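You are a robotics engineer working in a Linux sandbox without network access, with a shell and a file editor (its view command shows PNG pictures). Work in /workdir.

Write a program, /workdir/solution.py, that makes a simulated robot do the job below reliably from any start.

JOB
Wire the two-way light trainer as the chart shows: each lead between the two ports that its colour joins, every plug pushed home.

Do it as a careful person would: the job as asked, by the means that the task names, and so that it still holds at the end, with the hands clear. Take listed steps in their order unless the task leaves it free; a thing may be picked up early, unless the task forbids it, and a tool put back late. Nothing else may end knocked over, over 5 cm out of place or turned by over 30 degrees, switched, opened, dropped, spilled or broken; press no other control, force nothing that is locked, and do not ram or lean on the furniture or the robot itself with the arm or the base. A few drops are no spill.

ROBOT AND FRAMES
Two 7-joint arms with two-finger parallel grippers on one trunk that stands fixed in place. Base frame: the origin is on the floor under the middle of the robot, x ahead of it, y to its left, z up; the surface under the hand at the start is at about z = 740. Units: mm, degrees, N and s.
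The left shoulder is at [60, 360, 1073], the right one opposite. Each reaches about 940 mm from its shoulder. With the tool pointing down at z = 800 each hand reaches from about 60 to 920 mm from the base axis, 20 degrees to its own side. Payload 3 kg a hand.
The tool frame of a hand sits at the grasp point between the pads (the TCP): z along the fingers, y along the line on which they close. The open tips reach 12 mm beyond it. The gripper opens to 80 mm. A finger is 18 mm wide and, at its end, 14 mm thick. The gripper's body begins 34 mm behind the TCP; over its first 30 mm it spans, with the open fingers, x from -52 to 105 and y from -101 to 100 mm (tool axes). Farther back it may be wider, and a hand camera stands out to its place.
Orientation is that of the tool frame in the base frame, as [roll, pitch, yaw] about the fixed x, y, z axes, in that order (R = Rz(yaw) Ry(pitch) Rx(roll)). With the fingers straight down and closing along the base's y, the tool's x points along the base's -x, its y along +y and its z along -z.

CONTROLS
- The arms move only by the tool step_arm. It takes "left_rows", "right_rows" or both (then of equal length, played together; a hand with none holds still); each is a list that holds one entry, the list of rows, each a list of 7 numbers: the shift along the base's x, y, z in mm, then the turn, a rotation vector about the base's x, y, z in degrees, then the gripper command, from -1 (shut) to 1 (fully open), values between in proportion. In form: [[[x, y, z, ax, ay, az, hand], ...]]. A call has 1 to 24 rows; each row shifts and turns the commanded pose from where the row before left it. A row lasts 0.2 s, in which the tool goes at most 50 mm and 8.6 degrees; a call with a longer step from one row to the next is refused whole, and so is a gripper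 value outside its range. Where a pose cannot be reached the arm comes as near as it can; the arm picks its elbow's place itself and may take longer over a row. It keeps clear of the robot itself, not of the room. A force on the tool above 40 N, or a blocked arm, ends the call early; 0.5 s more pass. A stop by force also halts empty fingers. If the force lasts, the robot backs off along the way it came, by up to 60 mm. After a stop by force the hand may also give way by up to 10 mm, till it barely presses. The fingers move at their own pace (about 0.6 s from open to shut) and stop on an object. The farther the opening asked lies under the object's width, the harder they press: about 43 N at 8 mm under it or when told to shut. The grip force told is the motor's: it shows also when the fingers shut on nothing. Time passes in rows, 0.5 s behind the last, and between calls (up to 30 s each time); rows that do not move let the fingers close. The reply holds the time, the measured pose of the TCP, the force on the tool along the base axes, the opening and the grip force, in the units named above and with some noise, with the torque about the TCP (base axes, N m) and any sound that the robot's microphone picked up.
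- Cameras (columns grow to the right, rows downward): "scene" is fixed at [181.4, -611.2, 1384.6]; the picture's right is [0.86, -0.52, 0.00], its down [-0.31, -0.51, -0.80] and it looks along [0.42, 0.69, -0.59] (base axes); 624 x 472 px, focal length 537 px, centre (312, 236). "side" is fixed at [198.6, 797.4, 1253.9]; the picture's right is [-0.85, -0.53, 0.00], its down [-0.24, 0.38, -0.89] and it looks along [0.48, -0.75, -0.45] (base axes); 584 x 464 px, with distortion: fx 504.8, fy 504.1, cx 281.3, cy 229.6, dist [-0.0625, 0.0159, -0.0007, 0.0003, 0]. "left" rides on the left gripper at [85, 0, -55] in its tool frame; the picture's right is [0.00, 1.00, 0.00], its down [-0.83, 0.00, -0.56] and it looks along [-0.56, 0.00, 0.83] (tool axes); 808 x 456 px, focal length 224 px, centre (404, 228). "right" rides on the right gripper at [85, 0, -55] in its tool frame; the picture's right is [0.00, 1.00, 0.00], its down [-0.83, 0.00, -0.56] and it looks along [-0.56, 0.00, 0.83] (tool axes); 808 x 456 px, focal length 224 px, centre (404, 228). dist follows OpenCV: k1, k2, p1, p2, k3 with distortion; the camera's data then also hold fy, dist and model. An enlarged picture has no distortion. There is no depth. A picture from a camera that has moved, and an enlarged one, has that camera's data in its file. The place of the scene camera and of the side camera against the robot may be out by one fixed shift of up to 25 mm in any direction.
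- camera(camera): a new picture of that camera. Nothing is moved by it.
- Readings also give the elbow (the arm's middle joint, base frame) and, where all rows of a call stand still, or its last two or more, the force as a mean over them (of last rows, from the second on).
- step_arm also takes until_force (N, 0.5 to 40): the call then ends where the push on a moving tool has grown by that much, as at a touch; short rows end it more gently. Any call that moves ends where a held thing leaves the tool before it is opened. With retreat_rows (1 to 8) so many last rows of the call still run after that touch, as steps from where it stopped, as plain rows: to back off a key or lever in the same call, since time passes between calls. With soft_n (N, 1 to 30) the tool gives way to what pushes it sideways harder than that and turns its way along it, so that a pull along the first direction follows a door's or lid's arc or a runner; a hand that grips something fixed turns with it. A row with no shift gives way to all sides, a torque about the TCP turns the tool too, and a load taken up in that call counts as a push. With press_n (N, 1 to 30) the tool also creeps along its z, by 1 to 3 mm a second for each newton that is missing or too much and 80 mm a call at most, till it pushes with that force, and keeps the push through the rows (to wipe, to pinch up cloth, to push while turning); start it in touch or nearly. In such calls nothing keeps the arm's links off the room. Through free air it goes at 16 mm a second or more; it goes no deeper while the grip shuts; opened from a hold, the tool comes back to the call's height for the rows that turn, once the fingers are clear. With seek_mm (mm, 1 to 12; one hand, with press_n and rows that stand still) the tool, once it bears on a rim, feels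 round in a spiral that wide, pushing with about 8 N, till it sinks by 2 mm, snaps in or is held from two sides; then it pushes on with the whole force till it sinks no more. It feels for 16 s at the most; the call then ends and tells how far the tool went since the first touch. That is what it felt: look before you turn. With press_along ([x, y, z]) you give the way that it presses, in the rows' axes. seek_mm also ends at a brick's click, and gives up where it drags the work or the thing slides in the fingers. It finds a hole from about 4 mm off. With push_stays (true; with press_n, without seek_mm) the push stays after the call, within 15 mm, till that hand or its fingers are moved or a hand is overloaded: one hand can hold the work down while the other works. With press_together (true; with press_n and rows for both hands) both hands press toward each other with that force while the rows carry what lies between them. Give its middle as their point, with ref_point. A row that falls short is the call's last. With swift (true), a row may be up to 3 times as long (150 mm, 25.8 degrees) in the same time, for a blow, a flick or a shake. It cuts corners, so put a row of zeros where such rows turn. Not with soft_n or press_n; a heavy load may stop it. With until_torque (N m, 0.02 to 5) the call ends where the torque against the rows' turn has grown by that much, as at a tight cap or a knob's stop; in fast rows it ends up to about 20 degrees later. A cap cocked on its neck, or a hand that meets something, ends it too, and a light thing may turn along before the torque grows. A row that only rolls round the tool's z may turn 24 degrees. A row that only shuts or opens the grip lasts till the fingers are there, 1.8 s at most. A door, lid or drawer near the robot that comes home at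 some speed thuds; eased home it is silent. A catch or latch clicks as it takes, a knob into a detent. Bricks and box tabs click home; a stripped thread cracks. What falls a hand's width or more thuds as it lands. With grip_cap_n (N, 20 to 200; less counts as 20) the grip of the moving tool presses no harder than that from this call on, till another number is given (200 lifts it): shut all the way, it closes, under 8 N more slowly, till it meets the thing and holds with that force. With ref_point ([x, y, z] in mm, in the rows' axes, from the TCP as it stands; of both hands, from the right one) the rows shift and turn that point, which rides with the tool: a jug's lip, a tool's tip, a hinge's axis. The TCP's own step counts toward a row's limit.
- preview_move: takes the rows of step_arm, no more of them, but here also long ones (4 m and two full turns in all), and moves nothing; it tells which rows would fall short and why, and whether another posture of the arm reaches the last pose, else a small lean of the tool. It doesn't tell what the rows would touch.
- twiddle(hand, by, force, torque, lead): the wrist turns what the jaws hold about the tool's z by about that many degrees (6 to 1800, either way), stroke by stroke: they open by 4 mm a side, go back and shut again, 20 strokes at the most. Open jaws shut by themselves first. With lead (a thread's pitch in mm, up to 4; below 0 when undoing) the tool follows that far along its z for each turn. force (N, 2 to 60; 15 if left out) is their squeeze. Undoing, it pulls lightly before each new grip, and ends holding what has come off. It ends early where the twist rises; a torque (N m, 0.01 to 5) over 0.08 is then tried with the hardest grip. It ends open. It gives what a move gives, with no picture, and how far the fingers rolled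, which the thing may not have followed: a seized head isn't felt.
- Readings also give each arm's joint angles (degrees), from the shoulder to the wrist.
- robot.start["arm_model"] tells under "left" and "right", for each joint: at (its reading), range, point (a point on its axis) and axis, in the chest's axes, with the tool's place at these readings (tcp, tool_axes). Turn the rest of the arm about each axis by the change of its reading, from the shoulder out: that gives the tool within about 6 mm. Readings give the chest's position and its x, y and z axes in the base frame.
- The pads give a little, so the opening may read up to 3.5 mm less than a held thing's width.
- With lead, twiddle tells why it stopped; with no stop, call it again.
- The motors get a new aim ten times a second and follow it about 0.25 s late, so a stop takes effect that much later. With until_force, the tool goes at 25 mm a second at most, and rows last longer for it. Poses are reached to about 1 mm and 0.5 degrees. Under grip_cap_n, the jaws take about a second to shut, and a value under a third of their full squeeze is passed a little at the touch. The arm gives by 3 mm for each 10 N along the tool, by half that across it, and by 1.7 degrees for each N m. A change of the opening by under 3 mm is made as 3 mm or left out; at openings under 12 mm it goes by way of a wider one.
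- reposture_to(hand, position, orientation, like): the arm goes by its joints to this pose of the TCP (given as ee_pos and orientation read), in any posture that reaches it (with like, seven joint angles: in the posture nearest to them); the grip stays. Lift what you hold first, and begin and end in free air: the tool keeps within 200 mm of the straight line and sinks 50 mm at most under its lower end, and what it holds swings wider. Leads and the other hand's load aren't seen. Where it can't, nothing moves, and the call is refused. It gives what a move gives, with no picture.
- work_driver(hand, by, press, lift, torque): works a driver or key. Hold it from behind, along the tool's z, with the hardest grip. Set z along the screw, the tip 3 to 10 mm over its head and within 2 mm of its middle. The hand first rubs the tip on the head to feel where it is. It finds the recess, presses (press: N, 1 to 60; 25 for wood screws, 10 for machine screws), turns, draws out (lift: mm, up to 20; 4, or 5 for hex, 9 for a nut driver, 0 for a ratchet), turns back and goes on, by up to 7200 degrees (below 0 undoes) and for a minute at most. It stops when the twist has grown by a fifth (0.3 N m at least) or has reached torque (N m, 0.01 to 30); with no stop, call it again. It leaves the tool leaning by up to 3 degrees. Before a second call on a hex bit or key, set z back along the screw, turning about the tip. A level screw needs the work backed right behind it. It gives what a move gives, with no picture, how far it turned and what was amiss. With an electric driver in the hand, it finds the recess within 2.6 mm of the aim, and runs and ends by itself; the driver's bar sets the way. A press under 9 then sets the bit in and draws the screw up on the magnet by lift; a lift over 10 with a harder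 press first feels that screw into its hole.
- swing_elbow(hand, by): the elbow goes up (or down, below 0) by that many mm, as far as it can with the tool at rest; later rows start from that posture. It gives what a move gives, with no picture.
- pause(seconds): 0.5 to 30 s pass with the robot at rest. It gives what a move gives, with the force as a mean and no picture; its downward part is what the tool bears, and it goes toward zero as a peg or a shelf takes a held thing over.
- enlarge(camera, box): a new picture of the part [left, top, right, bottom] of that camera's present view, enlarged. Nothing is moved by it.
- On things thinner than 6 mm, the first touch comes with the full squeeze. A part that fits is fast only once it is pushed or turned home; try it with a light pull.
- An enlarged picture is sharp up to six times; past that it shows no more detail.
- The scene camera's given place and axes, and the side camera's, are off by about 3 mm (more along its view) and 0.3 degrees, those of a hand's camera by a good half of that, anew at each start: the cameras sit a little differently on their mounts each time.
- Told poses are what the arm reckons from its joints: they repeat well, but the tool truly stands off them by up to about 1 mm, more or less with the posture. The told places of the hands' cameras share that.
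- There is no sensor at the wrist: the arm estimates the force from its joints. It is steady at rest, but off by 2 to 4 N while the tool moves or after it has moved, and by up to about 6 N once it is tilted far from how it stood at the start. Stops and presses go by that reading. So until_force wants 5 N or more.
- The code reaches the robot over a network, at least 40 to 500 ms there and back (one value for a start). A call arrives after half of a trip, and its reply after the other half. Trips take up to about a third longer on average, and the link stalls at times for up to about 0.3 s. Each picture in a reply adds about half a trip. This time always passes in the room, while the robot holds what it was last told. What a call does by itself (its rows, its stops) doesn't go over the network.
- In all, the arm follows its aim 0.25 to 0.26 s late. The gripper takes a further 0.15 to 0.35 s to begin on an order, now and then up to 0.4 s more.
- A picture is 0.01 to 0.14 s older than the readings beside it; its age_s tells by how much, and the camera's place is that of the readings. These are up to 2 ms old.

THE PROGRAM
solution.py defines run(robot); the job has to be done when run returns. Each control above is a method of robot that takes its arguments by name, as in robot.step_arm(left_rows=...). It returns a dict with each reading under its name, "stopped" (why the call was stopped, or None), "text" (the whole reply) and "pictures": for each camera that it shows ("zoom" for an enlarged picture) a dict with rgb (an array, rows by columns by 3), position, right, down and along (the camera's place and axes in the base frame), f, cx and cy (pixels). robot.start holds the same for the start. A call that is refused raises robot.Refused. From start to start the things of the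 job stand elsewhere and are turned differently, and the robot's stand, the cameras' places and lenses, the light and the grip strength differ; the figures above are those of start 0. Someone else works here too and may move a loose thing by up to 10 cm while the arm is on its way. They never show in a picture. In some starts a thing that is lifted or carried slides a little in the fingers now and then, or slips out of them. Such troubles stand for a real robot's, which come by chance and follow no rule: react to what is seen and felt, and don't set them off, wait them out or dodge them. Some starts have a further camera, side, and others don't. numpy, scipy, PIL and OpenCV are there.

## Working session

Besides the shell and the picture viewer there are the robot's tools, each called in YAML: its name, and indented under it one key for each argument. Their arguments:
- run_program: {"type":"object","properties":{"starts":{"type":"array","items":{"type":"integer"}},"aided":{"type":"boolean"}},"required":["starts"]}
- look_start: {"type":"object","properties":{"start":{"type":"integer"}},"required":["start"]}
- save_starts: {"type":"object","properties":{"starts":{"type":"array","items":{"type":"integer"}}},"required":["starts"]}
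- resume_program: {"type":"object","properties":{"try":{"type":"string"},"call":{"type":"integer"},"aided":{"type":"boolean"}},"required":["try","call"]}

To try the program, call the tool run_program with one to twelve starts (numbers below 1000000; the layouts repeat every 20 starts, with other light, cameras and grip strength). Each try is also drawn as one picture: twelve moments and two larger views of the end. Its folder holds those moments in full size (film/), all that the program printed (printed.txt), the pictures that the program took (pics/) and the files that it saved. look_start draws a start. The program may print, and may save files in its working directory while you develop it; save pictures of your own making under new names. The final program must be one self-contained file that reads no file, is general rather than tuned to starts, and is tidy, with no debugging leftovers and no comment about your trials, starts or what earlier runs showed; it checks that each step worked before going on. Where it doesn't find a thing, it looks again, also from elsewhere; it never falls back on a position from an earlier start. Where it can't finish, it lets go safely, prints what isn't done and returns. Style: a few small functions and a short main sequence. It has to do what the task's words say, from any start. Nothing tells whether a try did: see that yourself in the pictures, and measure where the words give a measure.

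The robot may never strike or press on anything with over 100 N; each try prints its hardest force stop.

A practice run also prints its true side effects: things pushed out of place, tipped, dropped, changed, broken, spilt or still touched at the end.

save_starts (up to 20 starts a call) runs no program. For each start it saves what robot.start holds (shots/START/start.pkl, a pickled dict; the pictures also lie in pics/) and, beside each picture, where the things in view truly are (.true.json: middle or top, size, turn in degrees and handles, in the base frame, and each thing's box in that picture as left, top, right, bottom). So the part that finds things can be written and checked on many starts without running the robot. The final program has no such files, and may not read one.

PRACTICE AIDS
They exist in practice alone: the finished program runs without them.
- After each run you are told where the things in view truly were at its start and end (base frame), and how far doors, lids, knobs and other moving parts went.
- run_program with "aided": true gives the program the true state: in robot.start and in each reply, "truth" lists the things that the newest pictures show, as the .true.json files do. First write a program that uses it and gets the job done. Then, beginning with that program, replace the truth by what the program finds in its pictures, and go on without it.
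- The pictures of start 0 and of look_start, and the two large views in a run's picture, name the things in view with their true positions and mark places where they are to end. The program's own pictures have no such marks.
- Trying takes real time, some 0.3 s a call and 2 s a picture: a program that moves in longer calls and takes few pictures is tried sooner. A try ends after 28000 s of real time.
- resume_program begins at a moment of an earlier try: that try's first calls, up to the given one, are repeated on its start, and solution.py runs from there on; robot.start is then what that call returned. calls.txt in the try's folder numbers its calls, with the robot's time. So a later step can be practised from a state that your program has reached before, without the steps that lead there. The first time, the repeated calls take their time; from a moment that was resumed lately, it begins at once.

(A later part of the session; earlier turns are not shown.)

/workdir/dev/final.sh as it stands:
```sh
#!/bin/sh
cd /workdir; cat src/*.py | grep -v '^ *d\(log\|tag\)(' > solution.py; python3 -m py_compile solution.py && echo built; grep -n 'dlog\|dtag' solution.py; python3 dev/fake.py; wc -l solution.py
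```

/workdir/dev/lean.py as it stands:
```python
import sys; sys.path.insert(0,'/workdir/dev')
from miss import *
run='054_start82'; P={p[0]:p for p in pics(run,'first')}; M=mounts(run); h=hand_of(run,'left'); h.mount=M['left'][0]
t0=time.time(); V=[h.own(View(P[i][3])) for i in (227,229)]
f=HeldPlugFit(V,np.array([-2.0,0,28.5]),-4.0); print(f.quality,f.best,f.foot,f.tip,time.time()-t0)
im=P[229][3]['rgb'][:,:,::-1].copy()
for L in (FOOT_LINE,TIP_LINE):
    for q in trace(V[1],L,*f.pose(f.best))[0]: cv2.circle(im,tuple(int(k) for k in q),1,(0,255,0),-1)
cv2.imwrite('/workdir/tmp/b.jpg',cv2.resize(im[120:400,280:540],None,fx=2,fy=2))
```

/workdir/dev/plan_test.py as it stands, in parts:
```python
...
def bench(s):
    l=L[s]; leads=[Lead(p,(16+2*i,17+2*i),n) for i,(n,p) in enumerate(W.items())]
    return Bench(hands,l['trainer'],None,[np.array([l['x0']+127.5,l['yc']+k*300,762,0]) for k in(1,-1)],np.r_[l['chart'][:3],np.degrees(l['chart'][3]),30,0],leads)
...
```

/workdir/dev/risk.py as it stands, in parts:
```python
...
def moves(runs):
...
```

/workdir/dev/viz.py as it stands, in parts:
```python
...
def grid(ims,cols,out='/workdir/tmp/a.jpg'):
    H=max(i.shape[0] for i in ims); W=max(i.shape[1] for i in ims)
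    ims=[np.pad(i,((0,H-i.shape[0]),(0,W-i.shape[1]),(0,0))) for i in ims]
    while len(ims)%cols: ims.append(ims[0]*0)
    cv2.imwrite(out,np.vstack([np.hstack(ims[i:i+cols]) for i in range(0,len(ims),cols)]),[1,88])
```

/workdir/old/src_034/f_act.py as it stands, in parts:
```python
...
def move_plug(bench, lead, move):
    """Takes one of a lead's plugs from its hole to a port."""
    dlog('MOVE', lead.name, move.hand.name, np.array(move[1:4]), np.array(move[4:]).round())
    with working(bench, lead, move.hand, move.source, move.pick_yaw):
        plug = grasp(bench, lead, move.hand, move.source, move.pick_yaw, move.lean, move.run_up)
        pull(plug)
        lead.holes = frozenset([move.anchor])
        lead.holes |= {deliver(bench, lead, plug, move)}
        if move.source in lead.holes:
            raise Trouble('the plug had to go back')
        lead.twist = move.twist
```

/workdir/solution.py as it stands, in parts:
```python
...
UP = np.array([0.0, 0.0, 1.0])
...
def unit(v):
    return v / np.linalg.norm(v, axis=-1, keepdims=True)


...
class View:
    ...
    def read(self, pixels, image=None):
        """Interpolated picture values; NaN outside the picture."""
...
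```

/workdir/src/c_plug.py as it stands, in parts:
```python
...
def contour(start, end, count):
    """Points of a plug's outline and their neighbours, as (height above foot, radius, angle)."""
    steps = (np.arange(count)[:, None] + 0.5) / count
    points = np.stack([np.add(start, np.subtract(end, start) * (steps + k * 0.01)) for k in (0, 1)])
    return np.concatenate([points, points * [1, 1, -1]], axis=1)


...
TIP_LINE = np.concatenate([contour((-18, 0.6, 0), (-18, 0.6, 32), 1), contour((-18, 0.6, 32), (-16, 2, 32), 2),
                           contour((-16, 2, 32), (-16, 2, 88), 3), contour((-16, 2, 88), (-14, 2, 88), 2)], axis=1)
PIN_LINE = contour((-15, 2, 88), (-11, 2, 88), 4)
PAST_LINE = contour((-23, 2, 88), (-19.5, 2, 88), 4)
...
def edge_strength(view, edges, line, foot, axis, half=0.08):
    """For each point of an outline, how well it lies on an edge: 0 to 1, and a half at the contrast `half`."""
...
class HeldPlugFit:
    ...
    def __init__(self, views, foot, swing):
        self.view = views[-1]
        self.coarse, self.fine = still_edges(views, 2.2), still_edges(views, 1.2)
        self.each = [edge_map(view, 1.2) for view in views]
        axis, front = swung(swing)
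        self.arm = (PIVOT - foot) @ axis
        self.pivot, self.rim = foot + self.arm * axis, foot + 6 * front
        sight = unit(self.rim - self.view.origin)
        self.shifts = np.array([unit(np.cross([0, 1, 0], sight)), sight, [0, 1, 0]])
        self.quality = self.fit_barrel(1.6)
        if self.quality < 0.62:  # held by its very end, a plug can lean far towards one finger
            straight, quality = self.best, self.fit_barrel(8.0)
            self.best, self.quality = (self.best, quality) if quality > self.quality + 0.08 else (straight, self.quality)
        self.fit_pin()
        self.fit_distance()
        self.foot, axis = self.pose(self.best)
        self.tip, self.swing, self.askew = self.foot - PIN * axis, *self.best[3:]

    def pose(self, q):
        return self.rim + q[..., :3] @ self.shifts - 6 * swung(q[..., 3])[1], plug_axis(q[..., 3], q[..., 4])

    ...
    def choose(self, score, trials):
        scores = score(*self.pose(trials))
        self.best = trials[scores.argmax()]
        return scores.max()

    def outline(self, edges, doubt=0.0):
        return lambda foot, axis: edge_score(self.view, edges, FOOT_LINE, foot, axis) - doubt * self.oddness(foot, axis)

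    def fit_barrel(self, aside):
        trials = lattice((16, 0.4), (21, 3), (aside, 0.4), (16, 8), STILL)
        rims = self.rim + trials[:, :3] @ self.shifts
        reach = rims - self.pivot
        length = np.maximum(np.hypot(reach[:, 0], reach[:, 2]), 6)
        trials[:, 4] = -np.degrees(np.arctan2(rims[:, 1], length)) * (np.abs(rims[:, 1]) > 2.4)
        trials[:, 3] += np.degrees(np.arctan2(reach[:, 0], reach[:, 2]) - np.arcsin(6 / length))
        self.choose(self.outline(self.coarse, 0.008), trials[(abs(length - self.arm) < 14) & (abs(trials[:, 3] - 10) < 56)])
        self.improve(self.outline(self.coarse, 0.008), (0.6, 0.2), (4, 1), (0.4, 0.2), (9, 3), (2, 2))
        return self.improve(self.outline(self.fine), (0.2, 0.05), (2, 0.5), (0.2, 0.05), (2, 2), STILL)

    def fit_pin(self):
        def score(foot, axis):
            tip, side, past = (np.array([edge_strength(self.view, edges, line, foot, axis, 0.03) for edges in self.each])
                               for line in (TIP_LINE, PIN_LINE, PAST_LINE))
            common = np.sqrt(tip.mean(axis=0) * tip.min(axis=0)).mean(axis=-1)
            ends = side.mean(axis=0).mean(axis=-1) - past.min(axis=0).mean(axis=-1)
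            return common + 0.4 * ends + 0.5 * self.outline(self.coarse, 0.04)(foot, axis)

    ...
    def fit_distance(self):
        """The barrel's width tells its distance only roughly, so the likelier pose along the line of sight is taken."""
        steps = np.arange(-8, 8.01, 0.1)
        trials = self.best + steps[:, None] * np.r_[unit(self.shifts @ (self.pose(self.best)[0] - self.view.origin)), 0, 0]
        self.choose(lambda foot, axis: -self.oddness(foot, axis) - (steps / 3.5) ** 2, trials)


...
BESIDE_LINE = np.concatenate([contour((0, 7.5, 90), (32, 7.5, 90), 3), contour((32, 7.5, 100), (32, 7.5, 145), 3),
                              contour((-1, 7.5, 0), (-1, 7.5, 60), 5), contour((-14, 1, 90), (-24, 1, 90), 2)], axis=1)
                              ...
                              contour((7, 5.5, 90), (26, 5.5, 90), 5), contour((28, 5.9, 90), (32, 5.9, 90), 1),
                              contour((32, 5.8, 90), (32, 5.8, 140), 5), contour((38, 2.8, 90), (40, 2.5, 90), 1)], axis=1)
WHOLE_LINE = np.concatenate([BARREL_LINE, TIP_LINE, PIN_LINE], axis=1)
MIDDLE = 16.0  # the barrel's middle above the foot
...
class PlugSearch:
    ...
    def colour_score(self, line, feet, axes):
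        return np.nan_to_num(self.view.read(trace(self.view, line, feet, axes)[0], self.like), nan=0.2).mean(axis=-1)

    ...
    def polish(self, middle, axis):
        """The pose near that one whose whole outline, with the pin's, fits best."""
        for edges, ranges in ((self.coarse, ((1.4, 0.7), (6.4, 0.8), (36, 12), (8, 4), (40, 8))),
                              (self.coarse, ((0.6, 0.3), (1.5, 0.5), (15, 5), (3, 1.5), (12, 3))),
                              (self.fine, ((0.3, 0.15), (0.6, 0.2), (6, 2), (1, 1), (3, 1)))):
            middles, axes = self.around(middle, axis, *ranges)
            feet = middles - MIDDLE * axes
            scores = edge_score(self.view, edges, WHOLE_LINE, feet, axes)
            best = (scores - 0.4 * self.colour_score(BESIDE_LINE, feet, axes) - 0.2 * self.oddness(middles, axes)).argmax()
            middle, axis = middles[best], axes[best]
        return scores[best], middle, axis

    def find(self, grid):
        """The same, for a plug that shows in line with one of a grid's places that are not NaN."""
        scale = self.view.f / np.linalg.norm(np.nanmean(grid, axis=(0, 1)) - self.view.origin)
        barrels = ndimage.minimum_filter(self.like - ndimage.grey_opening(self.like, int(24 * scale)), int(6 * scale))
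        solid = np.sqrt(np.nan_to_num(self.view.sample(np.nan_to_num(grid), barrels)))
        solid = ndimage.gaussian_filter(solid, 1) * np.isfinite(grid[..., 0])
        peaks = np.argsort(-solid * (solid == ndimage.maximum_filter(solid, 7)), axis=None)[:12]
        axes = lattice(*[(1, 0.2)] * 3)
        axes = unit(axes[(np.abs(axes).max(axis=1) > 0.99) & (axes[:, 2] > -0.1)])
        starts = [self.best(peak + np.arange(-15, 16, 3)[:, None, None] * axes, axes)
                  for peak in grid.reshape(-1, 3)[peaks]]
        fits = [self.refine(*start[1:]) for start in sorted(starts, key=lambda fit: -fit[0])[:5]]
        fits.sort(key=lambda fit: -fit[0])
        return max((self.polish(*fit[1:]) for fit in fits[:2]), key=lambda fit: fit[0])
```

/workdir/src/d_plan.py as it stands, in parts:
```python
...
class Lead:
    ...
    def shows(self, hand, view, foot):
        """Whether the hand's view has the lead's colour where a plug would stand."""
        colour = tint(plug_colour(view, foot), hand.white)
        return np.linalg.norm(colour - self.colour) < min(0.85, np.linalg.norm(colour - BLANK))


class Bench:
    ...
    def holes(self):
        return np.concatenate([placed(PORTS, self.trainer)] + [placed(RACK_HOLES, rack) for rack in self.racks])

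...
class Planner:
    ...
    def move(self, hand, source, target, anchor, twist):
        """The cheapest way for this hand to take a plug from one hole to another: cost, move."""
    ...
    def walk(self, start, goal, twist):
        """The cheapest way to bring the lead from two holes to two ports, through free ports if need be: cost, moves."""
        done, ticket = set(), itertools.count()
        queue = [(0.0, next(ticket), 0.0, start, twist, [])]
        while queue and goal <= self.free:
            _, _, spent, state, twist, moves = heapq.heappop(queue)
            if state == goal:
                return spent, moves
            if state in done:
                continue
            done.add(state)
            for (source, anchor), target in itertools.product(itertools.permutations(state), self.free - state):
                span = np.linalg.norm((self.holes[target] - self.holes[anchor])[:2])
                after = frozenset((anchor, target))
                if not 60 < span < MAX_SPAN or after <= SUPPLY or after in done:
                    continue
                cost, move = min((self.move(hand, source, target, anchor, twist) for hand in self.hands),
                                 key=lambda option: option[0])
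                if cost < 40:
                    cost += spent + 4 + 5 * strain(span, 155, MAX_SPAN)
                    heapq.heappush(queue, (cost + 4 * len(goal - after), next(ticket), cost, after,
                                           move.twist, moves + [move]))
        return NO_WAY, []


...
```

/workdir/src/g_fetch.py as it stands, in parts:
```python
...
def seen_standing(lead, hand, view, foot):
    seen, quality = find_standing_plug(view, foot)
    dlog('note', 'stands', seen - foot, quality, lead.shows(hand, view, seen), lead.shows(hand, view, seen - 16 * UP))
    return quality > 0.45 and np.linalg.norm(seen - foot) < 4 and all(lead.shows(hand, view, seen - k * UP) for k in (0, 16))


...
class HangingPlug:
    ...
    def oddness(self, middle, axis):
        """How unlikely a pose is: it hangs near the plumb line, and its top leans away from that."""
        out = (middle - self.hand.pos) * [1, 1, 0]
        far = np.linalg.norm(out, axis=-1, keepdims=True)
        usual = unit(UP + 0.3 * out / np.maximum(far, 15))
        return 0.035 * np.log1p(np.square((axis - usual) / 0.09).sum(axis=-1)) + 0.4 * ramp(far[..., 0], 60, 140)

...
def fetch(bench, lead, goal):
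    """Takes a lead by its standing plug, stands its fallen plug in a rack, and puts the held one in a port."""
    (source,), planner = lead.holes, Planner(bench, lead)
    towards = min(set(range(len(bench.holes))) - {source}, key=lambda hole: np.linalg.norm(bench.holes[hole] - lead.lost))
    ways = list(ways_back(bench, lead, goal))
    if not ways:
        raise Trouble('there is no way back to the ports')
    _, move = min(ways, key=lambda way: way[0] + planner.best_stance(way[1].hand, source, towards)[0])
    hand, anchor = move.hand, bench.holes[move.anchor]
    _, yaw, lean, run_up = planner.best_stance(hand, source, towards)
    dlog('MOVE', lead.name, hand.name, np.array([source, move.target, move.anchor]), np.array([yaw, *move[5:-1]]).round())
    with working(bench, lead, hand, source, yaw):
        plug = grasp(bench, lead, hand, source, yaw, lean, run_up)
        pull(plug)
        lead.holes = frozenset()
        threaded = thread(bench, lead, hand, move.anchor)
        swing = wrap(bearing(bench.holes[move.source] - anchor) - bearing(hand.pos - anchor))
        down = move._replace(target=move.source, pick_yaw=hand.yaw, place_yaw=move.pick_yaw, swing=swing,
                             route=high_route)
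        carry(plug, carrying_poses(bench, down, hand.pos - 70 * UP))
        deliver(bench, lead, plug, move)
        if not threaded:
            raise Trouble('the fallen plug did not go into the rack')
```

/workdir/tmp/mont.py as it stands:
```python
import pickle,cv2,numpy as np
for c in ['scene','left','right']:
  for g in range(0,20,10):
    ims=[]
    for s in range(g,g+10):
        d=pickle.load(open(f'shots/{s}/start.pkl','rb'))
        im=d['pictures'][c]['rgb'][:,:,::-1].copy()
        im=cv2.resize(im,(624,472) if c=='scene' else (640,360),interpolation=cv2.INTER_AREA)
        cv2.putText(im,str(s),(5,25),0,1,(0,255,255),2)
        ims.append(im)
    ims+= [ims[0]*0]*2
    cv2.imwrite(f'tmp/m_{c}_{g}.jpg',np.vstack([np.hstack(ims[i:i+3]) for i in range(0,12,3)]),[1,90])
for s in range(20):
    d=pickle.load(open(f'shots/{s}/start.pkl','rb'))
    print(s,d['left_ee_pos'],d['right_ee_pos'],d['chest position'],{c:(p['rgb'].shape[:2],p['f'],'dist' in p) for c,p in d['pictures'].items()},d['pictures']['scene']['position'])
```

```bash
cd /workdir && python3 - <<'E'
def sub(p,*pairs):
    s=open(p).read()
    for a,b in pairs:
        assert s.count(a)==1,(p,a,s.count(a)); s=s.replace(a,b)
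    open(p,'w').write(s)
sub('src/c_plug.py',
('''            straight, quality = self.best, self.fit_barrel(8.0)
            self.best, self.quality = (self.best, quality) if quality > self.quality + 0.08 else (straight, self.quality)
''','''            straight = self.best, self.quality
            self.quality = self.fit_barrel(8.0)
            if self.quality < straight[1] + 0.08:
                self.best, self.quality = straight
'''),
('''        self.choose(self.outline(self.coarse, 0.008), trials[(abs(length - self.arm) < 14) & (abs(trials[:, 3] - 10) < 56)])
''','''        possible = (abs(length - self.arm) < 14) & (abs(trials[:, 3] - 10) < 56)
        self.choose(self.outline(self.coarse, 0.008), trials[possible])
'''),
('''            tip, side, past = (np.array([edge_strength(self.view, edges, line, foot, axis, 0.03) for edges in self.each])
                               for line in (TIP_LINE, PIN_LINE, PAST_LINE))
''','''            tip, side, past = (
                np.array([edge_strength(self.view, edges, line, foot, axis, 0.03) for edges in self.each])
                for line in (TIP_LINE, PIN_LINE, PAST_LINE))
'''),
('''        trials = self.best + steps[:, None] * np.r_[unit(self.shifts @ (self.pose(self.best)[0] - self.view.origin)), 0, 0]
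''','''        sight = unit(self.shifts @ (self.pose(self.best)[0] - self.view.origin))
        trials = self.best + steps[:, None] * np.r_[sight, 0, 0]
'''),
('''contour((38, 2.8, 90), (40, 2.5, 90), 1)], axis=1)''','''contour((38, 2.8, 90), (40, 2.5, 90), 1)],
                             axis=1)'''),
('''            best = (scores - 0.4 * self.colour_score(BESIDE_LINE, feet, axes) - 0.2 * self.oddness(middles, axes)).argmax()
''','''            doubts = 0.4 * self.colour_score(BESIDE_LINE, feet, axes) + 0.2 * self.oddness(middles, axes)
            best = (scores - doubts).argmax()
'''),
('''        solid = ndimage.gaussian_filter(solid, 1) * np.isfinite(grid[..., 0])
        peaks = np.argsort(-solid * (solid == ndimage.maximum_filter(solid, 7)), axis=None)[:12]
''','''        solid, allowed = ndimage.gaussian_filter(solid, 1), np.isfinite(grid[..., 0])
        solid *= solid == ndimage.maximum_filter(solid * allowed, 7)
        peaks = grid[allowed][np.argsort(-solid[allowed])[:12]]
'''),
('''        starts = [self.best(peak + np.arange(-15, 16, 3)[:, None, None] * axes, axes)
                  for peak in grid.reshape(-1, 3)[peaks]]
''','''        starts = [self.best(peak + np.arange(-15, 16, 3)[:, None, None] * axes, axes) for peak in peaks]
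'''),
('''"""The same, for a plug that shows in line with one of a grid's places that are not NaN."""''','''"""The best fit for a plug that shows in line with one of a grid's places that are not NaN."""'''),
)
sub('src/d_plan.py',
('''"""The cheapest way to bring the lead from two holes to two ports, through free ports if need be: cost, moves."""''','''"""The cheapest way from two holes to two ports, through free ports if need be: cost, moves."""'''),
)
sub('src/g_fetch.py',
('''    return quality > 0.45 and np.linalg.norm(seen - foot) < 4 and all(lead.shows(hand, view, seen - k * UP) for k in (0, 16))
''','''    return (quality > 0.45 and np.linalg.norm(seen - foot) < 4
            and all(lead.shows(hand, view, seen - down * UP) for down in (0, 16)))
'''),
('''    towards = min(set(range(len(bench.holes))) - {source}, key=lambda hole: np.linalg.norm(bench.holes[hole] - lead.lost))
''','''    towards = next(hole for hole in np.linalg.norm(bench.holes - lead.lost, axis=1).argsort() if hole != source)
'''),
('''        lead.holes = frozenset()
''','''        lead.holes = frozenset([move.anchor])
'''),
)
E
grep -n "lost" src/*.py | cut -c1-160; python3 dev/lean.py; time python3 dev/aimed2.py 051_start58 038_start12 038_start0 2>&1 | tail -5; dev/final.sh; awk 'length>120 {print FILENAME": "FNR": "$0}' solution.py; grep -n '#' solution.py | grep -iv '^\d*:# ---' | cut -c1-170 | grep -i 'start\|run\|trial\|test\|earlier'; rm -rf old/src_057; cp -r src old/src_057; cp solution.py old/final_057.py
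```

```text
src/d_plan.py:29:        self.lost = None  # about where its last plug left a hole or the fingers
src/f_act.py:370:        lead.lost = hand.pos
src/g_fetch.py:129:    towards = next(hole for hole in np.linalg.norm(bench.holes - lead.lost, axis=1).argsort() if hole != source)
src/h_job.py:75:            owners[port].holes, owners[port].lost = owners[port].holes - {port}, bench.holes[port]
0.676388183160254 [ 7.11  9.9  -5.6  -3.67 11.61] [-3.57 -5.66 40.62] [-4.7  -9.23 58.23] 3.5016233921051025
051_start58 134 along 2.3 rest [ 0.05 -0.64  0.21]
038_start12 77 along 4.0 rest [-0.17  0.66 -0.11]
038_start0 104 along 2.6 rest [-0.14 -1.09 -0.6 ]
038_start12 214 along 2.3 rest [-0.55  0.43  0.31]
038_start0 189 along 0.5 rest [ 0.13 -0.62 -0.27]
built
undefined set()
attrs {'fun'}
unused {'run'}
1746 solution.py
765:RUN_UPS = np.array([40.0, 60.0, 80.0])  # from how far behind the hand comes to a plug, pushing its arch ahead
1408:    inward = unit(at_height(hand.shoulder - start, 0))  # the arm gives outward as it pushes
real	0m40.769s
user	0m52.992s
sys	0m7.362s
grep: warning: stray \ before d
```

run_program:
  starts: [84,85,86,87,88,89,90,91,92,93]

```text
start 84: the program ran to its end; ended at 1435 s after 505 calls; force stops 0; side effects: none; picture: runs/057_start84/film.png
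truly, at the start (base frame, mm): red lead middle [424.0, 254.0, 850.0]; red plug middle [424.0, 319.0, 773.0], turned -90.0 degrees; red plug middle [424.0, 189.0, 773.0], turned -90.0 degrees; green lead middle [509.0, 254.0, 850.0]; green plug middle [509.0, 319.0, 773.0], turned -90.0 degrees; green plug middle [509.0, 189.0, 773.0], turned -90.0 degrees; black lead middle [594.0, 254.0, 850.0]; black plug middle [594.0, 319.0, 773.0], turned -90.0 degrees; black plug middle [594.0, 189.0, 773.0], turned -90.0 degrees; brown lead middle [679.0, 254.0, 850.0]; brown plug middle [679.0, 319.0, 773.0], turned -90.0 degrees; brown plug middle [679.0, 189.0, 773.0], turned -90.0 degrees; blue lead middle [424.0, -346.0, 850.0]; blue plug middle [424.0, -281.0, 773.0], turned -90.0 degrees; blue plug middle [424.0, -411.0, 773.0], turned -90.0 degrees; orange lead middle [509.0, -346.0, 850.0]
truly, at the end (base frame, mm): red lead middle [490.0, 5.0, 850.0]; red plug middle [487.0, 54.0, 791.0], turned 60.0 degrees; red plug middle [492.0, -17.0, 791.0], turned 120.0 degrees; green lead middle [618.0, 30.0, 840.0]; green plug middle [598.0, 46.0, 791.0], turned 151.0 degrees; green plug middle [603.0, -30.0, 791.0], turned -73.0 degrees; black lead middle [532.0, -87.0, 838.0]; black plug middle [608.0, -106.0, 791.0], turned -122.0 degrees; black plug middle [498.0, -113.0, 791.0], turned -106.0 degrees; brown lead middle [537.0, 131.0, 842.0]; brown plug middle [592.0, 118.0, 791.0], turned -12.0 degrees; brown plug middle [484.0, 94.0, 791.0], turned -116.0 degrees; blue lead middle [619.0, 42.0, 831.0]; blue plug middle [600.0, 6.0, 791.0], turned -74.0 degrees; blue plug middle [595.0, 82.0, 791.0], turned -2.0 degrees; orange lead middle [505.0, -129.0, 864.0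]
Done: every lead is in its ports, every plug seen home.

start 85: the program ran to its end; ended at 1407 s after 508 calls; force stops 0; side effects: none; picture: runs/057_start85/film.png
truly, at the start (base frame, mm): red lead middle [574.0, 204.0, 850.0]; red plug middle [574.0, 269.0, 773.0], turned -90.0 degrees; red plug middle [574.0, 139.0, 773.0], turned -90.0 degrees; green lead middle [659.0, 204.0, 850.0]; green plug middle [659.0, 269.0, 773.0], turned -90.0 degrees; green plug middle [659.0, 139.0, 773.0], turned -90.0 degrees; black lead middle [744.0, 204.0, 850.0]; black plug middle [744.0, 269.0, 773.0], turned -90.0 degrees; black plug middle [744.0, 139.0, 773.0], turned -90.0 degrees; brown lead middle [829.0, 204.0, 850.0]; brown plug middle [829.0, 269.0, 773.0], turned -90.0 degrees; brown plug middle [829.0, 139.0, 773.0], turned -90.0 degrees; blue lead middle [574.0, -396.0, 850.0]; blue plug middle [574.0, -331.0, 773.0], turned -90.0 degrees; blue plug middle [574.0, -461.0, 773.0], turned -90.0 degrees; orange lead middle [659.0, -396.0, 850.0]
truly, at the end (base frame, mm): red lead middle [612.0, -8.0, 855.0]; red plug middle [598.0, 3.0, 791.0], turned 39.0 degrees; red plug middle [593.0, -69.0, 791.0], turned -79.0 degrees; green lead middle [720.0, -35.0, 839.0]; green plug middle [707.0, -21.0, 791.0], turned 143.0 degrees; green plug middle [701.0, -97.0, 791.0], turned -63.0 degrees; black lead middle [625.0, -143.0, 823.0]; black plug middle [696.0, -172.0, 791.0], turned -63.0 degrees; black plug middle [586.0, -164.0, 791.0], turned -123.0 degrees; brown lead middle [660.0, 73.0, 859.0]; brown plug middle [712.0, 51.0, 791.0], turned 63.0 degrees; brown plug middle [601.0, 43.0, 791.0], turned 160.0 degrees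; blue lead middle [715.0, -40.0, 854.0]; blue plug middle [704.0, -61.0, 791.0], turned -114.0 degrees; blue plug middle [709.0, 15.0, 791.0], turned 1.0 degrees; orange lead middle [573.0, -157.0, 843.0]
Done: every lead is in its ports, every plug seen home.

start 86: the program ran to its end; ended at 4691 s after 1989 calls; force stops 0; side effects: none; picture: runs/057_start86/film.png
truly, at the start (base frame, mm): red lead middle [574.0, 354.0, 850.0]; red plug middle [574.0, 419.0, 773.0], turned -90.0 degrees; red plug middle [574.0, 289.0, 773.0], turned -90.0 degrees; green lead middle [659.0, 354.0, 850.0]; green plug middle [659.0, 419.0, 773.0], turned -90.0 degrees; green plug middle [659.0, 289.0, 773.0], turned -90.0 degrees; black lead middle [744.0, 354.0, 850.0]; black plug middle [744.0, 419.0, 773.0], turned -90.0 degrees; black plug middle [744.0, 289.0, 773.0], turned -90.0 degrees; brown lead middle [829.0, 354.0, 850.0]; brown plug middle [829.0, 419.0, 773.0], turned -90.0 degrees; brown plug middle [829.0, 289.0, 773.0], turned -90.0 degrees; blue lead middle [574.0, -246.0, 850.0]; blue plug middle [574.0, -181.0, 773.0], turned -90.0 degrees; blue plug middle [574.0, -311.0, 773.0], turned -90.0 degrees; orange lead middle [659.0, -246.0, 850.0]
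truly, at the end (base frame, mm): red lead middle [579.0, 91.0, 825.0]; red plug middle [576.0, 133.0, 791.0], turned 96.0 degrees; red plug middle [574.0, 61.0, 791.0], turned -161.0 degrees; green lead middle [715.0, 80.0, 864.0]; green plug middle [686.0, 114.0, 792.0], turned 135.0 degrees; green plug middle [684.0, 38.0, 791.0], turned -69.0 degrees; black lead middle [618.0, -42.0, 853.0]; black plug middle [572.0, -35.0, 791.0], turned -64.0 degrees; black plug middle [682.0, -38.0, 791.0], turned 80.0 degrees; brown lead middle [574.0, 211.0, 793.0]; brown plug middle [577.0, 173.0, 791.0], turned -98.0 degrees; brown plug middle [577.0, 220.0, 749.0], turned -93.0 degrees; blue lead middle [706.0, 99.0, 844.0]; blue plug middle [685.0, 74.0, 791.0], turned -102.0 degrees; blue plug middle [687.0, 150.0, 791.0], turned 23.0 degrees; orange lead middle [586.0, -51.0, 856.0]
SUPPLY L - FUSE IN: the plug slipped out of the fingers
SUPPLY L - FUSE IN: the plug was not seen where it was
SUPPLY L - FUSE IN: the fallen plug did not go into the rack
SUPPLY L - FUSE IN: the fallen plug did not go into the rack
SUPPLY L - FUSE IN: the plug had to go back
SUPPLY L - FUSE IN: the plug had to go back
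SUPPLY L - FUSE IN: the fallen plug did not go into the rack
SUPPLY L - FUSE IN: the fallen plug did not go into the rack
SUPPLY L - FUSE IN: the fallen plug did not go into the rack
Not done: SUPPLY L - FUSE IN is not wired

start 87: the program ran to its end; ended at 1319 s after 538 calls; force stops 0; side effects: none; picture: runs/057_start87/film.png
truly, at the start (base frame, mm): red lead middle [474.0, 204.0, 850.0]; red plug middle [474.0, 269.0, 773.0], turned -90.0 degrees; red plug middle [474.0, 139.0, 773.0], turned -90.0 degrees; green lead middle [559.0, 204.0, 850.0]; green plug middle [559.0, 269.0, 773.0], turned -90.0 degrees; green plug middle [559.0, 139.0, 773.0], turned -90.0 degrees; black lead middle [644.0, 204.0, 850.0]; black plug middle [644.0, 269.0, 773.0], turned -90.0 degrees; black plug middle [644.0, 139.0, 773.0], turned -90.0 degrees; brown lead middle [729.0, 204.0, 850.0]; brown plug middle [729.0, 269.0, 773.0], turned -90.0 degrees; brown plug middle [729.0, 139.0, 773.0], turned -90.0 degrees; blue lead middle [474.0, -396.0, 850.0]; blue plug middle [474.0, -331.0, 773.0], turned -90.0 degrees; blue plug middle [474.0, -461.0, 773.0], turned -90.0 degrees; orange lead middle [559.0, -396.0, 850.0]
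truly, at the end (base frame, mm): red lead middle [535.0, -15.0, 854.0]; red plug middle [539.0, 16.0, 791.0], turned 53.0 degrees; red plug middle [523.0, -54.0, 791.0], turned 70.0 degrees; green lead middle [657.0, -32.0, 845.0]; green plug middle [643.0, -24.0, 791.0], turned 142.0 degrees; green plug middle [626.0, -98.0, 791.0], turned -95.0 degrees; black lead middle [544.0, -147.0, 834.0]; black plug middle [609.0, -172.0, 791.0], turned 16.0 degrees; black plug middle [502.0, -148.0, 791.0], turned -112.0 degrees; brown lead middle [616.0, 85.0, 839.0]; brown plug middle [659.0, 46.0, 791.0], turned 23.0 degrees; brown plug middle [548.0, 55.0, 791.0], turned 172.0 degrees; blue lead middle [607.0, -42.0, 841.0]; blue plug middle [634.0, -63.0, 791.0], turned -85.0 degrees; blue plug middle [651.0, 11.0, 791.0], turned 3.0 degrees; orange lead middle [508.0, -163.0, 853.0]
Done: every lead is in its ports, every plug seen home.

start 88: the program ran to its end; ended at 1682 s after 617 calls; force stops 0; side effects: none; picture: runs/057_start88/film.png
truly, at the start (base frame, mm): red lead middle [574.0, 304.0, 850.0]; red plug middle [574.0, 369.0, 773.0], turned -90.0 degrees; red plug middle [574.0, 239.0, 773.0], turned -90.0 degrees; green lead middle [659.0, 304.0, 850.0]; green plug middle [659.0, 369.0, 773.0], turned -90.0 degrees; green plug middle [659.0, 239.0, 773.0], turned -90.0 degrees; black lead middle [744.0, 304.0, 850.0]; black plug middle [744.0, 369.0, 773.0], turned -90.0 degrees; black plug middle [744.0, 239.0, 773.0], turned -90.0 degrees; brown lead middle [829.0, 304.0, 850.0]; brown plug middle [829.0, 369.0, 773.0], turned -90.0 degrees; brown plug middle [829.0, 239.0, 773.0], turned -90.0 degrees; blue lead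 middle [574.0, -296.0, 850.0]; blue plug middle [574.0, -231.0, 773.0], turned -90.0 degrees; blue plug middle [574.0, -361.0, 773.0], turned -90.0 degrees; orange lead middle [659.0, -296.0, 850.0]
truly, at the end (base frame, mm): red lead middle [651.0, 72.0, 849.0]; red plug middle [658.0, 114.0, 791.0], turned 67.0 degrees; red plug middle [647.0, 43.0, 791.0], turned 150.0 degrees; green lead middle [778.0, 68.0, 833.0]; green plug middle [765.0, 82.0, 791.0], turned 167.0 degrees; green plug middle [753.0, 6.0, 791.0], turned -21.0 degrees; black lead middle [668.0, -63.0, 814.0]; black plug middle [741.0, -69.0, 791.0], turned -74.0 degrees; black plug middle [633.0, -52.0, 791.0], turned -110.0 degrees; brown lead middle [720.0, 184.0, 839.0]; brown plug middle [776.0, 153.0, 791.0], turned 35.0 degrees; brown plug middle [664.0, 154.0, 791.0], turned 174.0 degrees; blue lead middle [780.0, 69.0, 849.0]; blue plug middle [759.0, 42.0, 791.0], turned -117.0 degrees; blue plug middle [770.0, 117.0, 791.0], turned 33.0 degrees; orange lead middle [648.0, -52.0, 832.0]
Done: every lead is in its ports, every plug seen home.

start 89: the program ran to its end; ended at 1318 s after 524 calls; force stops 0; side effects: none; picture: runs/057_start89/film.png
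truly, at the start (base frame, mm): red lead middle [474.0, 354.0, 850.0]; red plug middle [474.0, 419.0, 773.0], turned -90.0 degrees; red plug middle [474.0, 289.0, 773.0], turned -90.0 degrees; green lead middle [559.0, 354.0, 850.0]; green plug middle [559.0, 419.0, 773.0], turned -90.0 degrees; green plug middle [559.0, 289.0, 773.0], turned -90.0 degrees; black lead middle [644.0, 354.0, 850.0]; black plug middle [644.0, 419.0, 773.0], turned -90.0 degrees; black plug middle [644.0, 289.0, 773.0], turned -90.0 degrees; brown lead middle [729.0, 354.0, 850.0]; brown plug middle [729.0, 419.0, 773.0], turned -90.0 degrees; brown plug middle [729.0, 289.0, 773.0], turned -90.0 degrees; blue lead middle [474.0, -246.0, 850.0]; blue plug middle [474.0, -181.0, 773.0], turned -90.0 degrees; blue plug middle [474.0, -311.0, 773.0], turned -90.0 degrees; orange lead middle [559.0, -246.0, 850.0]
truly, at the end (base frame, mm): red lead middle [493.0, 94.0, 847.0]; red plug middle [486.0, 139.0, 791.0], turned 77.0 degrees; red plug middle [496.0, 68.0, 791.0], turned 123.0 degrees; green lead middle [621.0, 131.0, 825.0]; green plug middle [597.0, 140.0, 791.0], turned 144.0 degrees; green plug middle [608.0, 64.0, 791.0], turned -2.0 degrees; black lead middle [555.0, -29.0, 847.0]; black plug middle [510.0, -27.0, 791.0], turned 126.0 degrees; black plug middle [619.0, -11.0, 791.0], turned -90.0 degrees; brown lead middle [545.0, 223.0, 847.0]; brown plug middle [586.0, 211.0, 791.0], turned 10.0 degrees; brown plug middle [480.0, 179.0, 791.0], turned -153.0 degrees; blue lead middle [619.0, 134.0, 839.0]; blue plug middle [592.0, 175.0, 791.0], turned 118.0 degrees; blue plug middle [603.0, 100.0, 791.0], turned 134.0 degrees; orange lead middle [512.0, -9.0, 835.0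]
Done: every lead is in its ports, every plug seen home.

start 90: the program ran to its end; ended at 1370 s after 505 calls; force stops 0; side effects: none; picture: runs/057_start90/film.png
truly, at the start (base frame, mm): red lead middle [574.0, 304.0, 850.0]; red plug middle [574.0, 369.0, 773.0], turned -90.0 degrees; red plug middle [574.0, 239.0, 773.0], turned -90.0 degrees; green lead middle [659.0, 304.0, 850.0]; green plug middle [659.0, 369.0, 773.0], turned -90.0 degrees; green plug middle [659.0, 239.0, 773.0], turned -90.0 degrees; black lead middle [744.0, 304.0, 850.0]; black plug middle [744.0, 369.0, 773.0], turned -90.0 degrees; black plug middle [744.0, 239.0, 773.0], turned -90.0 degrees; brown lead middle [829.0, 304.0, 850.0]; brown plug middle [829.0, 369.0, 773.0], turned -90.0 degrees; brown plug middle [829.0, 239.0, 773.0], turned -90.0 degrees; blue lead middle [574.0, -296.0, 850.0]; blue plug middle [574.0, -231.0, 773.0], turned -90.0 degrees; blue plug middle [574.0, -361.0, 773.0], turned -90.0 degrees; orange lead middle [659.0, -296.0, 850.0]
truly, at the end (base frame, mm): red lead middle [649.0, 80.0, 842.0]; red plug middle [645.0, 113.0, 791.0], turned 66.0 degrees; red plug middle [640.0, 41.0, 791.0], turned 50.0 degrees; green lead middle [758.0, 74.0, 865.0]; green plug middle [754.0, 89.0, 791.0], turned 155.0 degrees; green plug middle [748.0, 13.0, 791.0], turned -76.0 degrees; black lead middle [679.0, -39.0, 826.0]; black plug middle [743.0, -62.0, 791.0], turned -61.0 degrees; black plug middle [633.0, -55.0, 791.0], turned -96.0 degrees; brown lead middle [696.0, 184.0, 852.0]; brown plug middle [759.0, 161.0, 791.0], turned 52.0 degrees; brown plug middle [648.0, 153.0, 791.0], turned 141.0 degrees; blue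 lead middle [770.0, 79.0, 844.0]; blue plug middle [751.0, 49.0, 791.0], turned -59.0 degrees; blue plug middle [756.0, 125.0, 791.0], turned 32.0 degrees; orange lead middle [634.0, -40.0, 846.0]
Done: every lead is in its ports, every plug seen home.

start 91: the program ran to its end; ended at 1463 s after 537 calls; force stops 0; side effects: none; picture: runs/057_start91/film.png
truly, at the start (base frame, mm): red lead middle [474.0, 254.0, 850.0]; red plug middle [474.0, 319.0, 773.0], turned -90.0 degrees; red plug middle [474.0, 189.0, 773.0], turned -90.0 degrees; green lead middle [559.0, 254.0, 850.0]; green plug middle [559.0, 319.0, 773.0], turned -90.0 degrees; green plug middle [559.0, 189.0, 773.0], turned -90.0 degrees; black lead middle [644.0, 254.0, 850.0]; black plug middle [644.0, 319.0, 773.0], turned -90.0 degrees; black plug middle [644.0, 189.0, 773.0], turned -90.0 degrees; brown lead middle [729.0, 254.0, 850.0]; brown plug middle [729.0, 319.0, 773.0], turned -90.0 degrees; brown plug middle [729.0, 189.0, 773.0], turned -90.0 degrees; blue lead middle [474.0, -346.0, 850.0]; blue plug middle [474.0, -281.0, 773.0], turned -90.0 degrees; blue plug middle [474.0, -411.0, 773.0], turned -90.0 degrees; orange lead middle [559.0, -346.0, 850.0]
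truly, at the end (base frame, mm): red lead middle [520.0, 51.0, 863.0]; red plug middle [505.0, 70.0, 791.0], turned 58.0 degrees; red plug middle [501.0, -1.0, 791.0], turned -96.0 degrees; green lead middle [631.0, 29.0, 843.0]; green plug middle [614.0, 47.0, 791.0], turned 150.0 degrees; green plug middle [609.0, -29.0, 791.0], turned -67.0 degrees; black lead middle [530.0, -119.0, 851.0]; black plug middle [604.0, -105.0, 791.0], turned -6.0 degrees; black plug middle [494.0, -97.0, 791.0], turned -144.0 degrees; brown lead middle [574.0, 139.0, 857.0]; brown plug middle [619.0, 119.0, 791.0], turned 47.0 degrees; brown plug middle [508.0, 110.0, 791.0], turned -171.0 degrees; blue lead middle [635.0, 51.0, 843.0]; blue plug middle [611.0, 7.0, 791.0], turned -80.0 degrees; blue plug middle [616.0, 83.0, 791.0], turned 76.0 degrees; orange lead middle [503.0, -104.0, 854.0]
Done: every lead is in its ports, every plug seen home.

start 92: the program ran to its end; ended at 1465 s after 569 calls; force stops 0; side effects: none; picture: runs/057_start92/film.png
truly, at the start (base frame, mm): red lead middle [624.0, 254.0, 850.0]; red plug middle [624.0, 319.0, 773.0], turned -90.0 degrees; red plug middle [624.0, 189.0, 773.0], turned -90.0 degrees; green lead middle [709.0, 254.0, 850.0]; green plug middle [709.0, 319.0, 773.0], turned -90.0 degrees; green plug middle [709.0, 189.0, 773.0], turned -90.0 degrees; black lead middle [794.0, 254.0, 850.0]; black plug middle [794.0, 319.0, 773.0], turned -90.0 degrees; black plug middle [794.0, 189.0, 773.0], turned -90.0 degrees; brown lead middle [879.0, 254.0, 850.0]; brown plug middle [879.0, 319.0, 773.0], turned -90.0 degrees; brown plug middle [879.0, 189.0, 773.0], turned -90.0 degrees; blue lead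 middle [624.0, -346.0, 850.0]; blue plug middle [624.0, -281.0, 773.0], turned -90.0 degrees; blue plug middle [624.0, -411.0, 773.0], turned -90.0 degrees; orange lead middle [709.0, -346.0, 850.0]
truly, at the end (base frame, mm): red lead middle [681.0, 2.0, 846.0]; red plug middle [682.0, 35.0, 791.0], turned 55.0 degrees; red plug middle [676.0, -37.0, 791.0], turned 58.0 degrees; green lead middle [788.0, -37.0, 836.0]; green plug middle [784.0, -65.0, 791.0], turned 126.0 degrees; green plug middle [790.0, 11.0, 791.0], turned -44.0 degrees; black lead middle [701.0, -127.0, 841.0]; black plug middle [779.0, -141.0, 791.0], turned -60.0 degrees; black plug middle [669.0, -132.0, 791.0], turned 177.0 degrees; brown lead middle [748.0, 88.0, 866.0]; brown plug middle [796.0, 83.0, 791.0], turned -11.0 degrees; brown plug middle [685.0, 75.0, 791.0], turned -130.0 degrees; blue lead middle [812.0, 2.0, 843.0]; blue plug middle [787.0, -29.0, 791.0], turned -99.0 degrees; blue plug middle [793.0, 47.0, 791.0], turned 28.0 degrees; orange lead middle [663.0, -126.0, 836.0]
Done: every lead is in its ports, every plug seen home.

start 93: the program ran to its end; ended at 1448 s after 562 calls; force stops 0; side effects: none; picture: runs/057_start93/film.png
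truly, at the start (base frame, mm): red lead middle [474.0, 354.0, 850.0]; red plug middle [474.0, 419.0, 773.0], turned -90.0 degrees; red plug middle [474.0, 289.0, 773.0], turned -90.0 degrees; green lead middle [559.0, 354.0, 850.0]; green plug middle [559.0, 419.0, 773.0], turned -90.0 degrees; green plug middle [559.0, 289.0, 773.0], turned -90.0 degrees; black lead middle [644.0, 354.0, 850.0]; black plug middle [644.0, 419.0, 773.0], turned -90.0 degrees; black plug middle [644.0, 289.0, 773.0], turned -90.0 degrees; brown lead middle [729.0, 354.0, 850.0]; brown plug middle [729.0, 419.0, 773.0], turned -90.0 degrees; brown plug middle [729.0, 289.0, 773.0], turned -90.0 degrees; blue lead middle [474.0, -246.0, 850.0]; blue plug middle [474.0, -181.0, 773.0], turned -90.0 degrees; blue plug middle [474.0, -311.0, 773.0], turned -90.0 degrees; orange lead middle [559.0, -246.0, 850.0]
truly, at the end (base frame, mm): red lead middle [499.0, 118.0, 842.0]; red plug middle [498.0, 149.0, 791.0], turned 65.0 degrees; red plug middle [489.0, 77.0, 791.0], turned -150.0 degrees; green lead middle [636.0, 95.0, 850.0]; green plug middle [605.0, 120.0, 791.0], turned 134.0 degrees; green plug middle [596.0, 44.0, 791.0], turned -70.0 degrees; black lead middle [512.0, -21.0, 847.0]; black plug middle [587.0, -31.0, 791.0], turned -68.0 degrees; black plug middle [478.0, -18.0, 791.0], turned -43.0 degrees; brown lead middle [570.0, 219.0, 847.0]; brown plug middle [614.0, 191.0, 791.0], turned 30.0 degrees; brown plug middle [503.0, 188.0, 791.0], turned 164.0 degrees; blue lead middle [623.0, 106.0, 850.0]; blue plug middle [600.0, 80.0, 791.0], turned -80.0 degrees; blue plug middle [609.0, 156.0, 791.0], turned 32.0 degrees; orange lead middle [487.0, -41.0, 856.0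]
Done: every lead is in its ports, every plug seen home.
```

```bash
cd /workdir && cmp solution.py old/final_057.py && echo same && ls runs/057_start84 runs/057_start84/film | head -40 && ls runs/057_start84/pics | tail -8 && cat dev/mont.py
```

```text
same
runs/057_start84:
calls.txt
film
film.png
pics
printed.txt
solution.py

runs/057_start84/film:
00_0s.png
01_45s.png
02_112s.png
03_170s.png
04_250s.png
05_359s.png
06_456s.png
07_632s.png
08_871s.png
09_1131s.png
10_1259s.png
11_1435s.png
550_zoom.json
550_zoom.png
553_zoom.json
553_zoom.png
555_zoom.json
555_zoom.png
557_zoom.json
557_zoom.png
import sys,pickle,cv2,numpy as np
def load(f):
    if f.endswith('.pkl'): return pickle.load(open(f,'rb'))['rgb'][:,:,::-1].copy()
    return cv2.imread(f)
def mont(files,cols=2,w=800,out='tmp/m.jpg',gamma=0.8):
    ims=[]
    for f in files:
        im=load(f) if isinstance(f,str) else f
        im=cv2.resize(im,(w,int(round(im.shape[0]*w/im.shape[1]))),interpolation=cv2.INTER_AREA if w<im.shape[1] else cv2.INTER_CUBIC)
        im=(255*(im/255.)**gamma).astype(np.uint8)
        if isinstance(f,str): cv2.putText(im,f.split('/')[-1][:-4],(4,16),0,0.55,(0,255,255),1)
        ims.append(im)
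    H=max(i.shape[0] for i in ims)
    ims=[np.pad(i,((0,H-i.shape[0]),(0,0),(0,0))) for i in ims]
    while len(ims)%cols: ims.append(ims[0]*0)
    cv2.imwrite(out,np.vstack([np.hstack(ims[i:i+cols]) for i in range(0,len(ims),cols)]),[1,90])
if __name__=='__main__':
    mont(sys.argv[3:],int(sys.argv[1]),int(sys.argv[2]))
```

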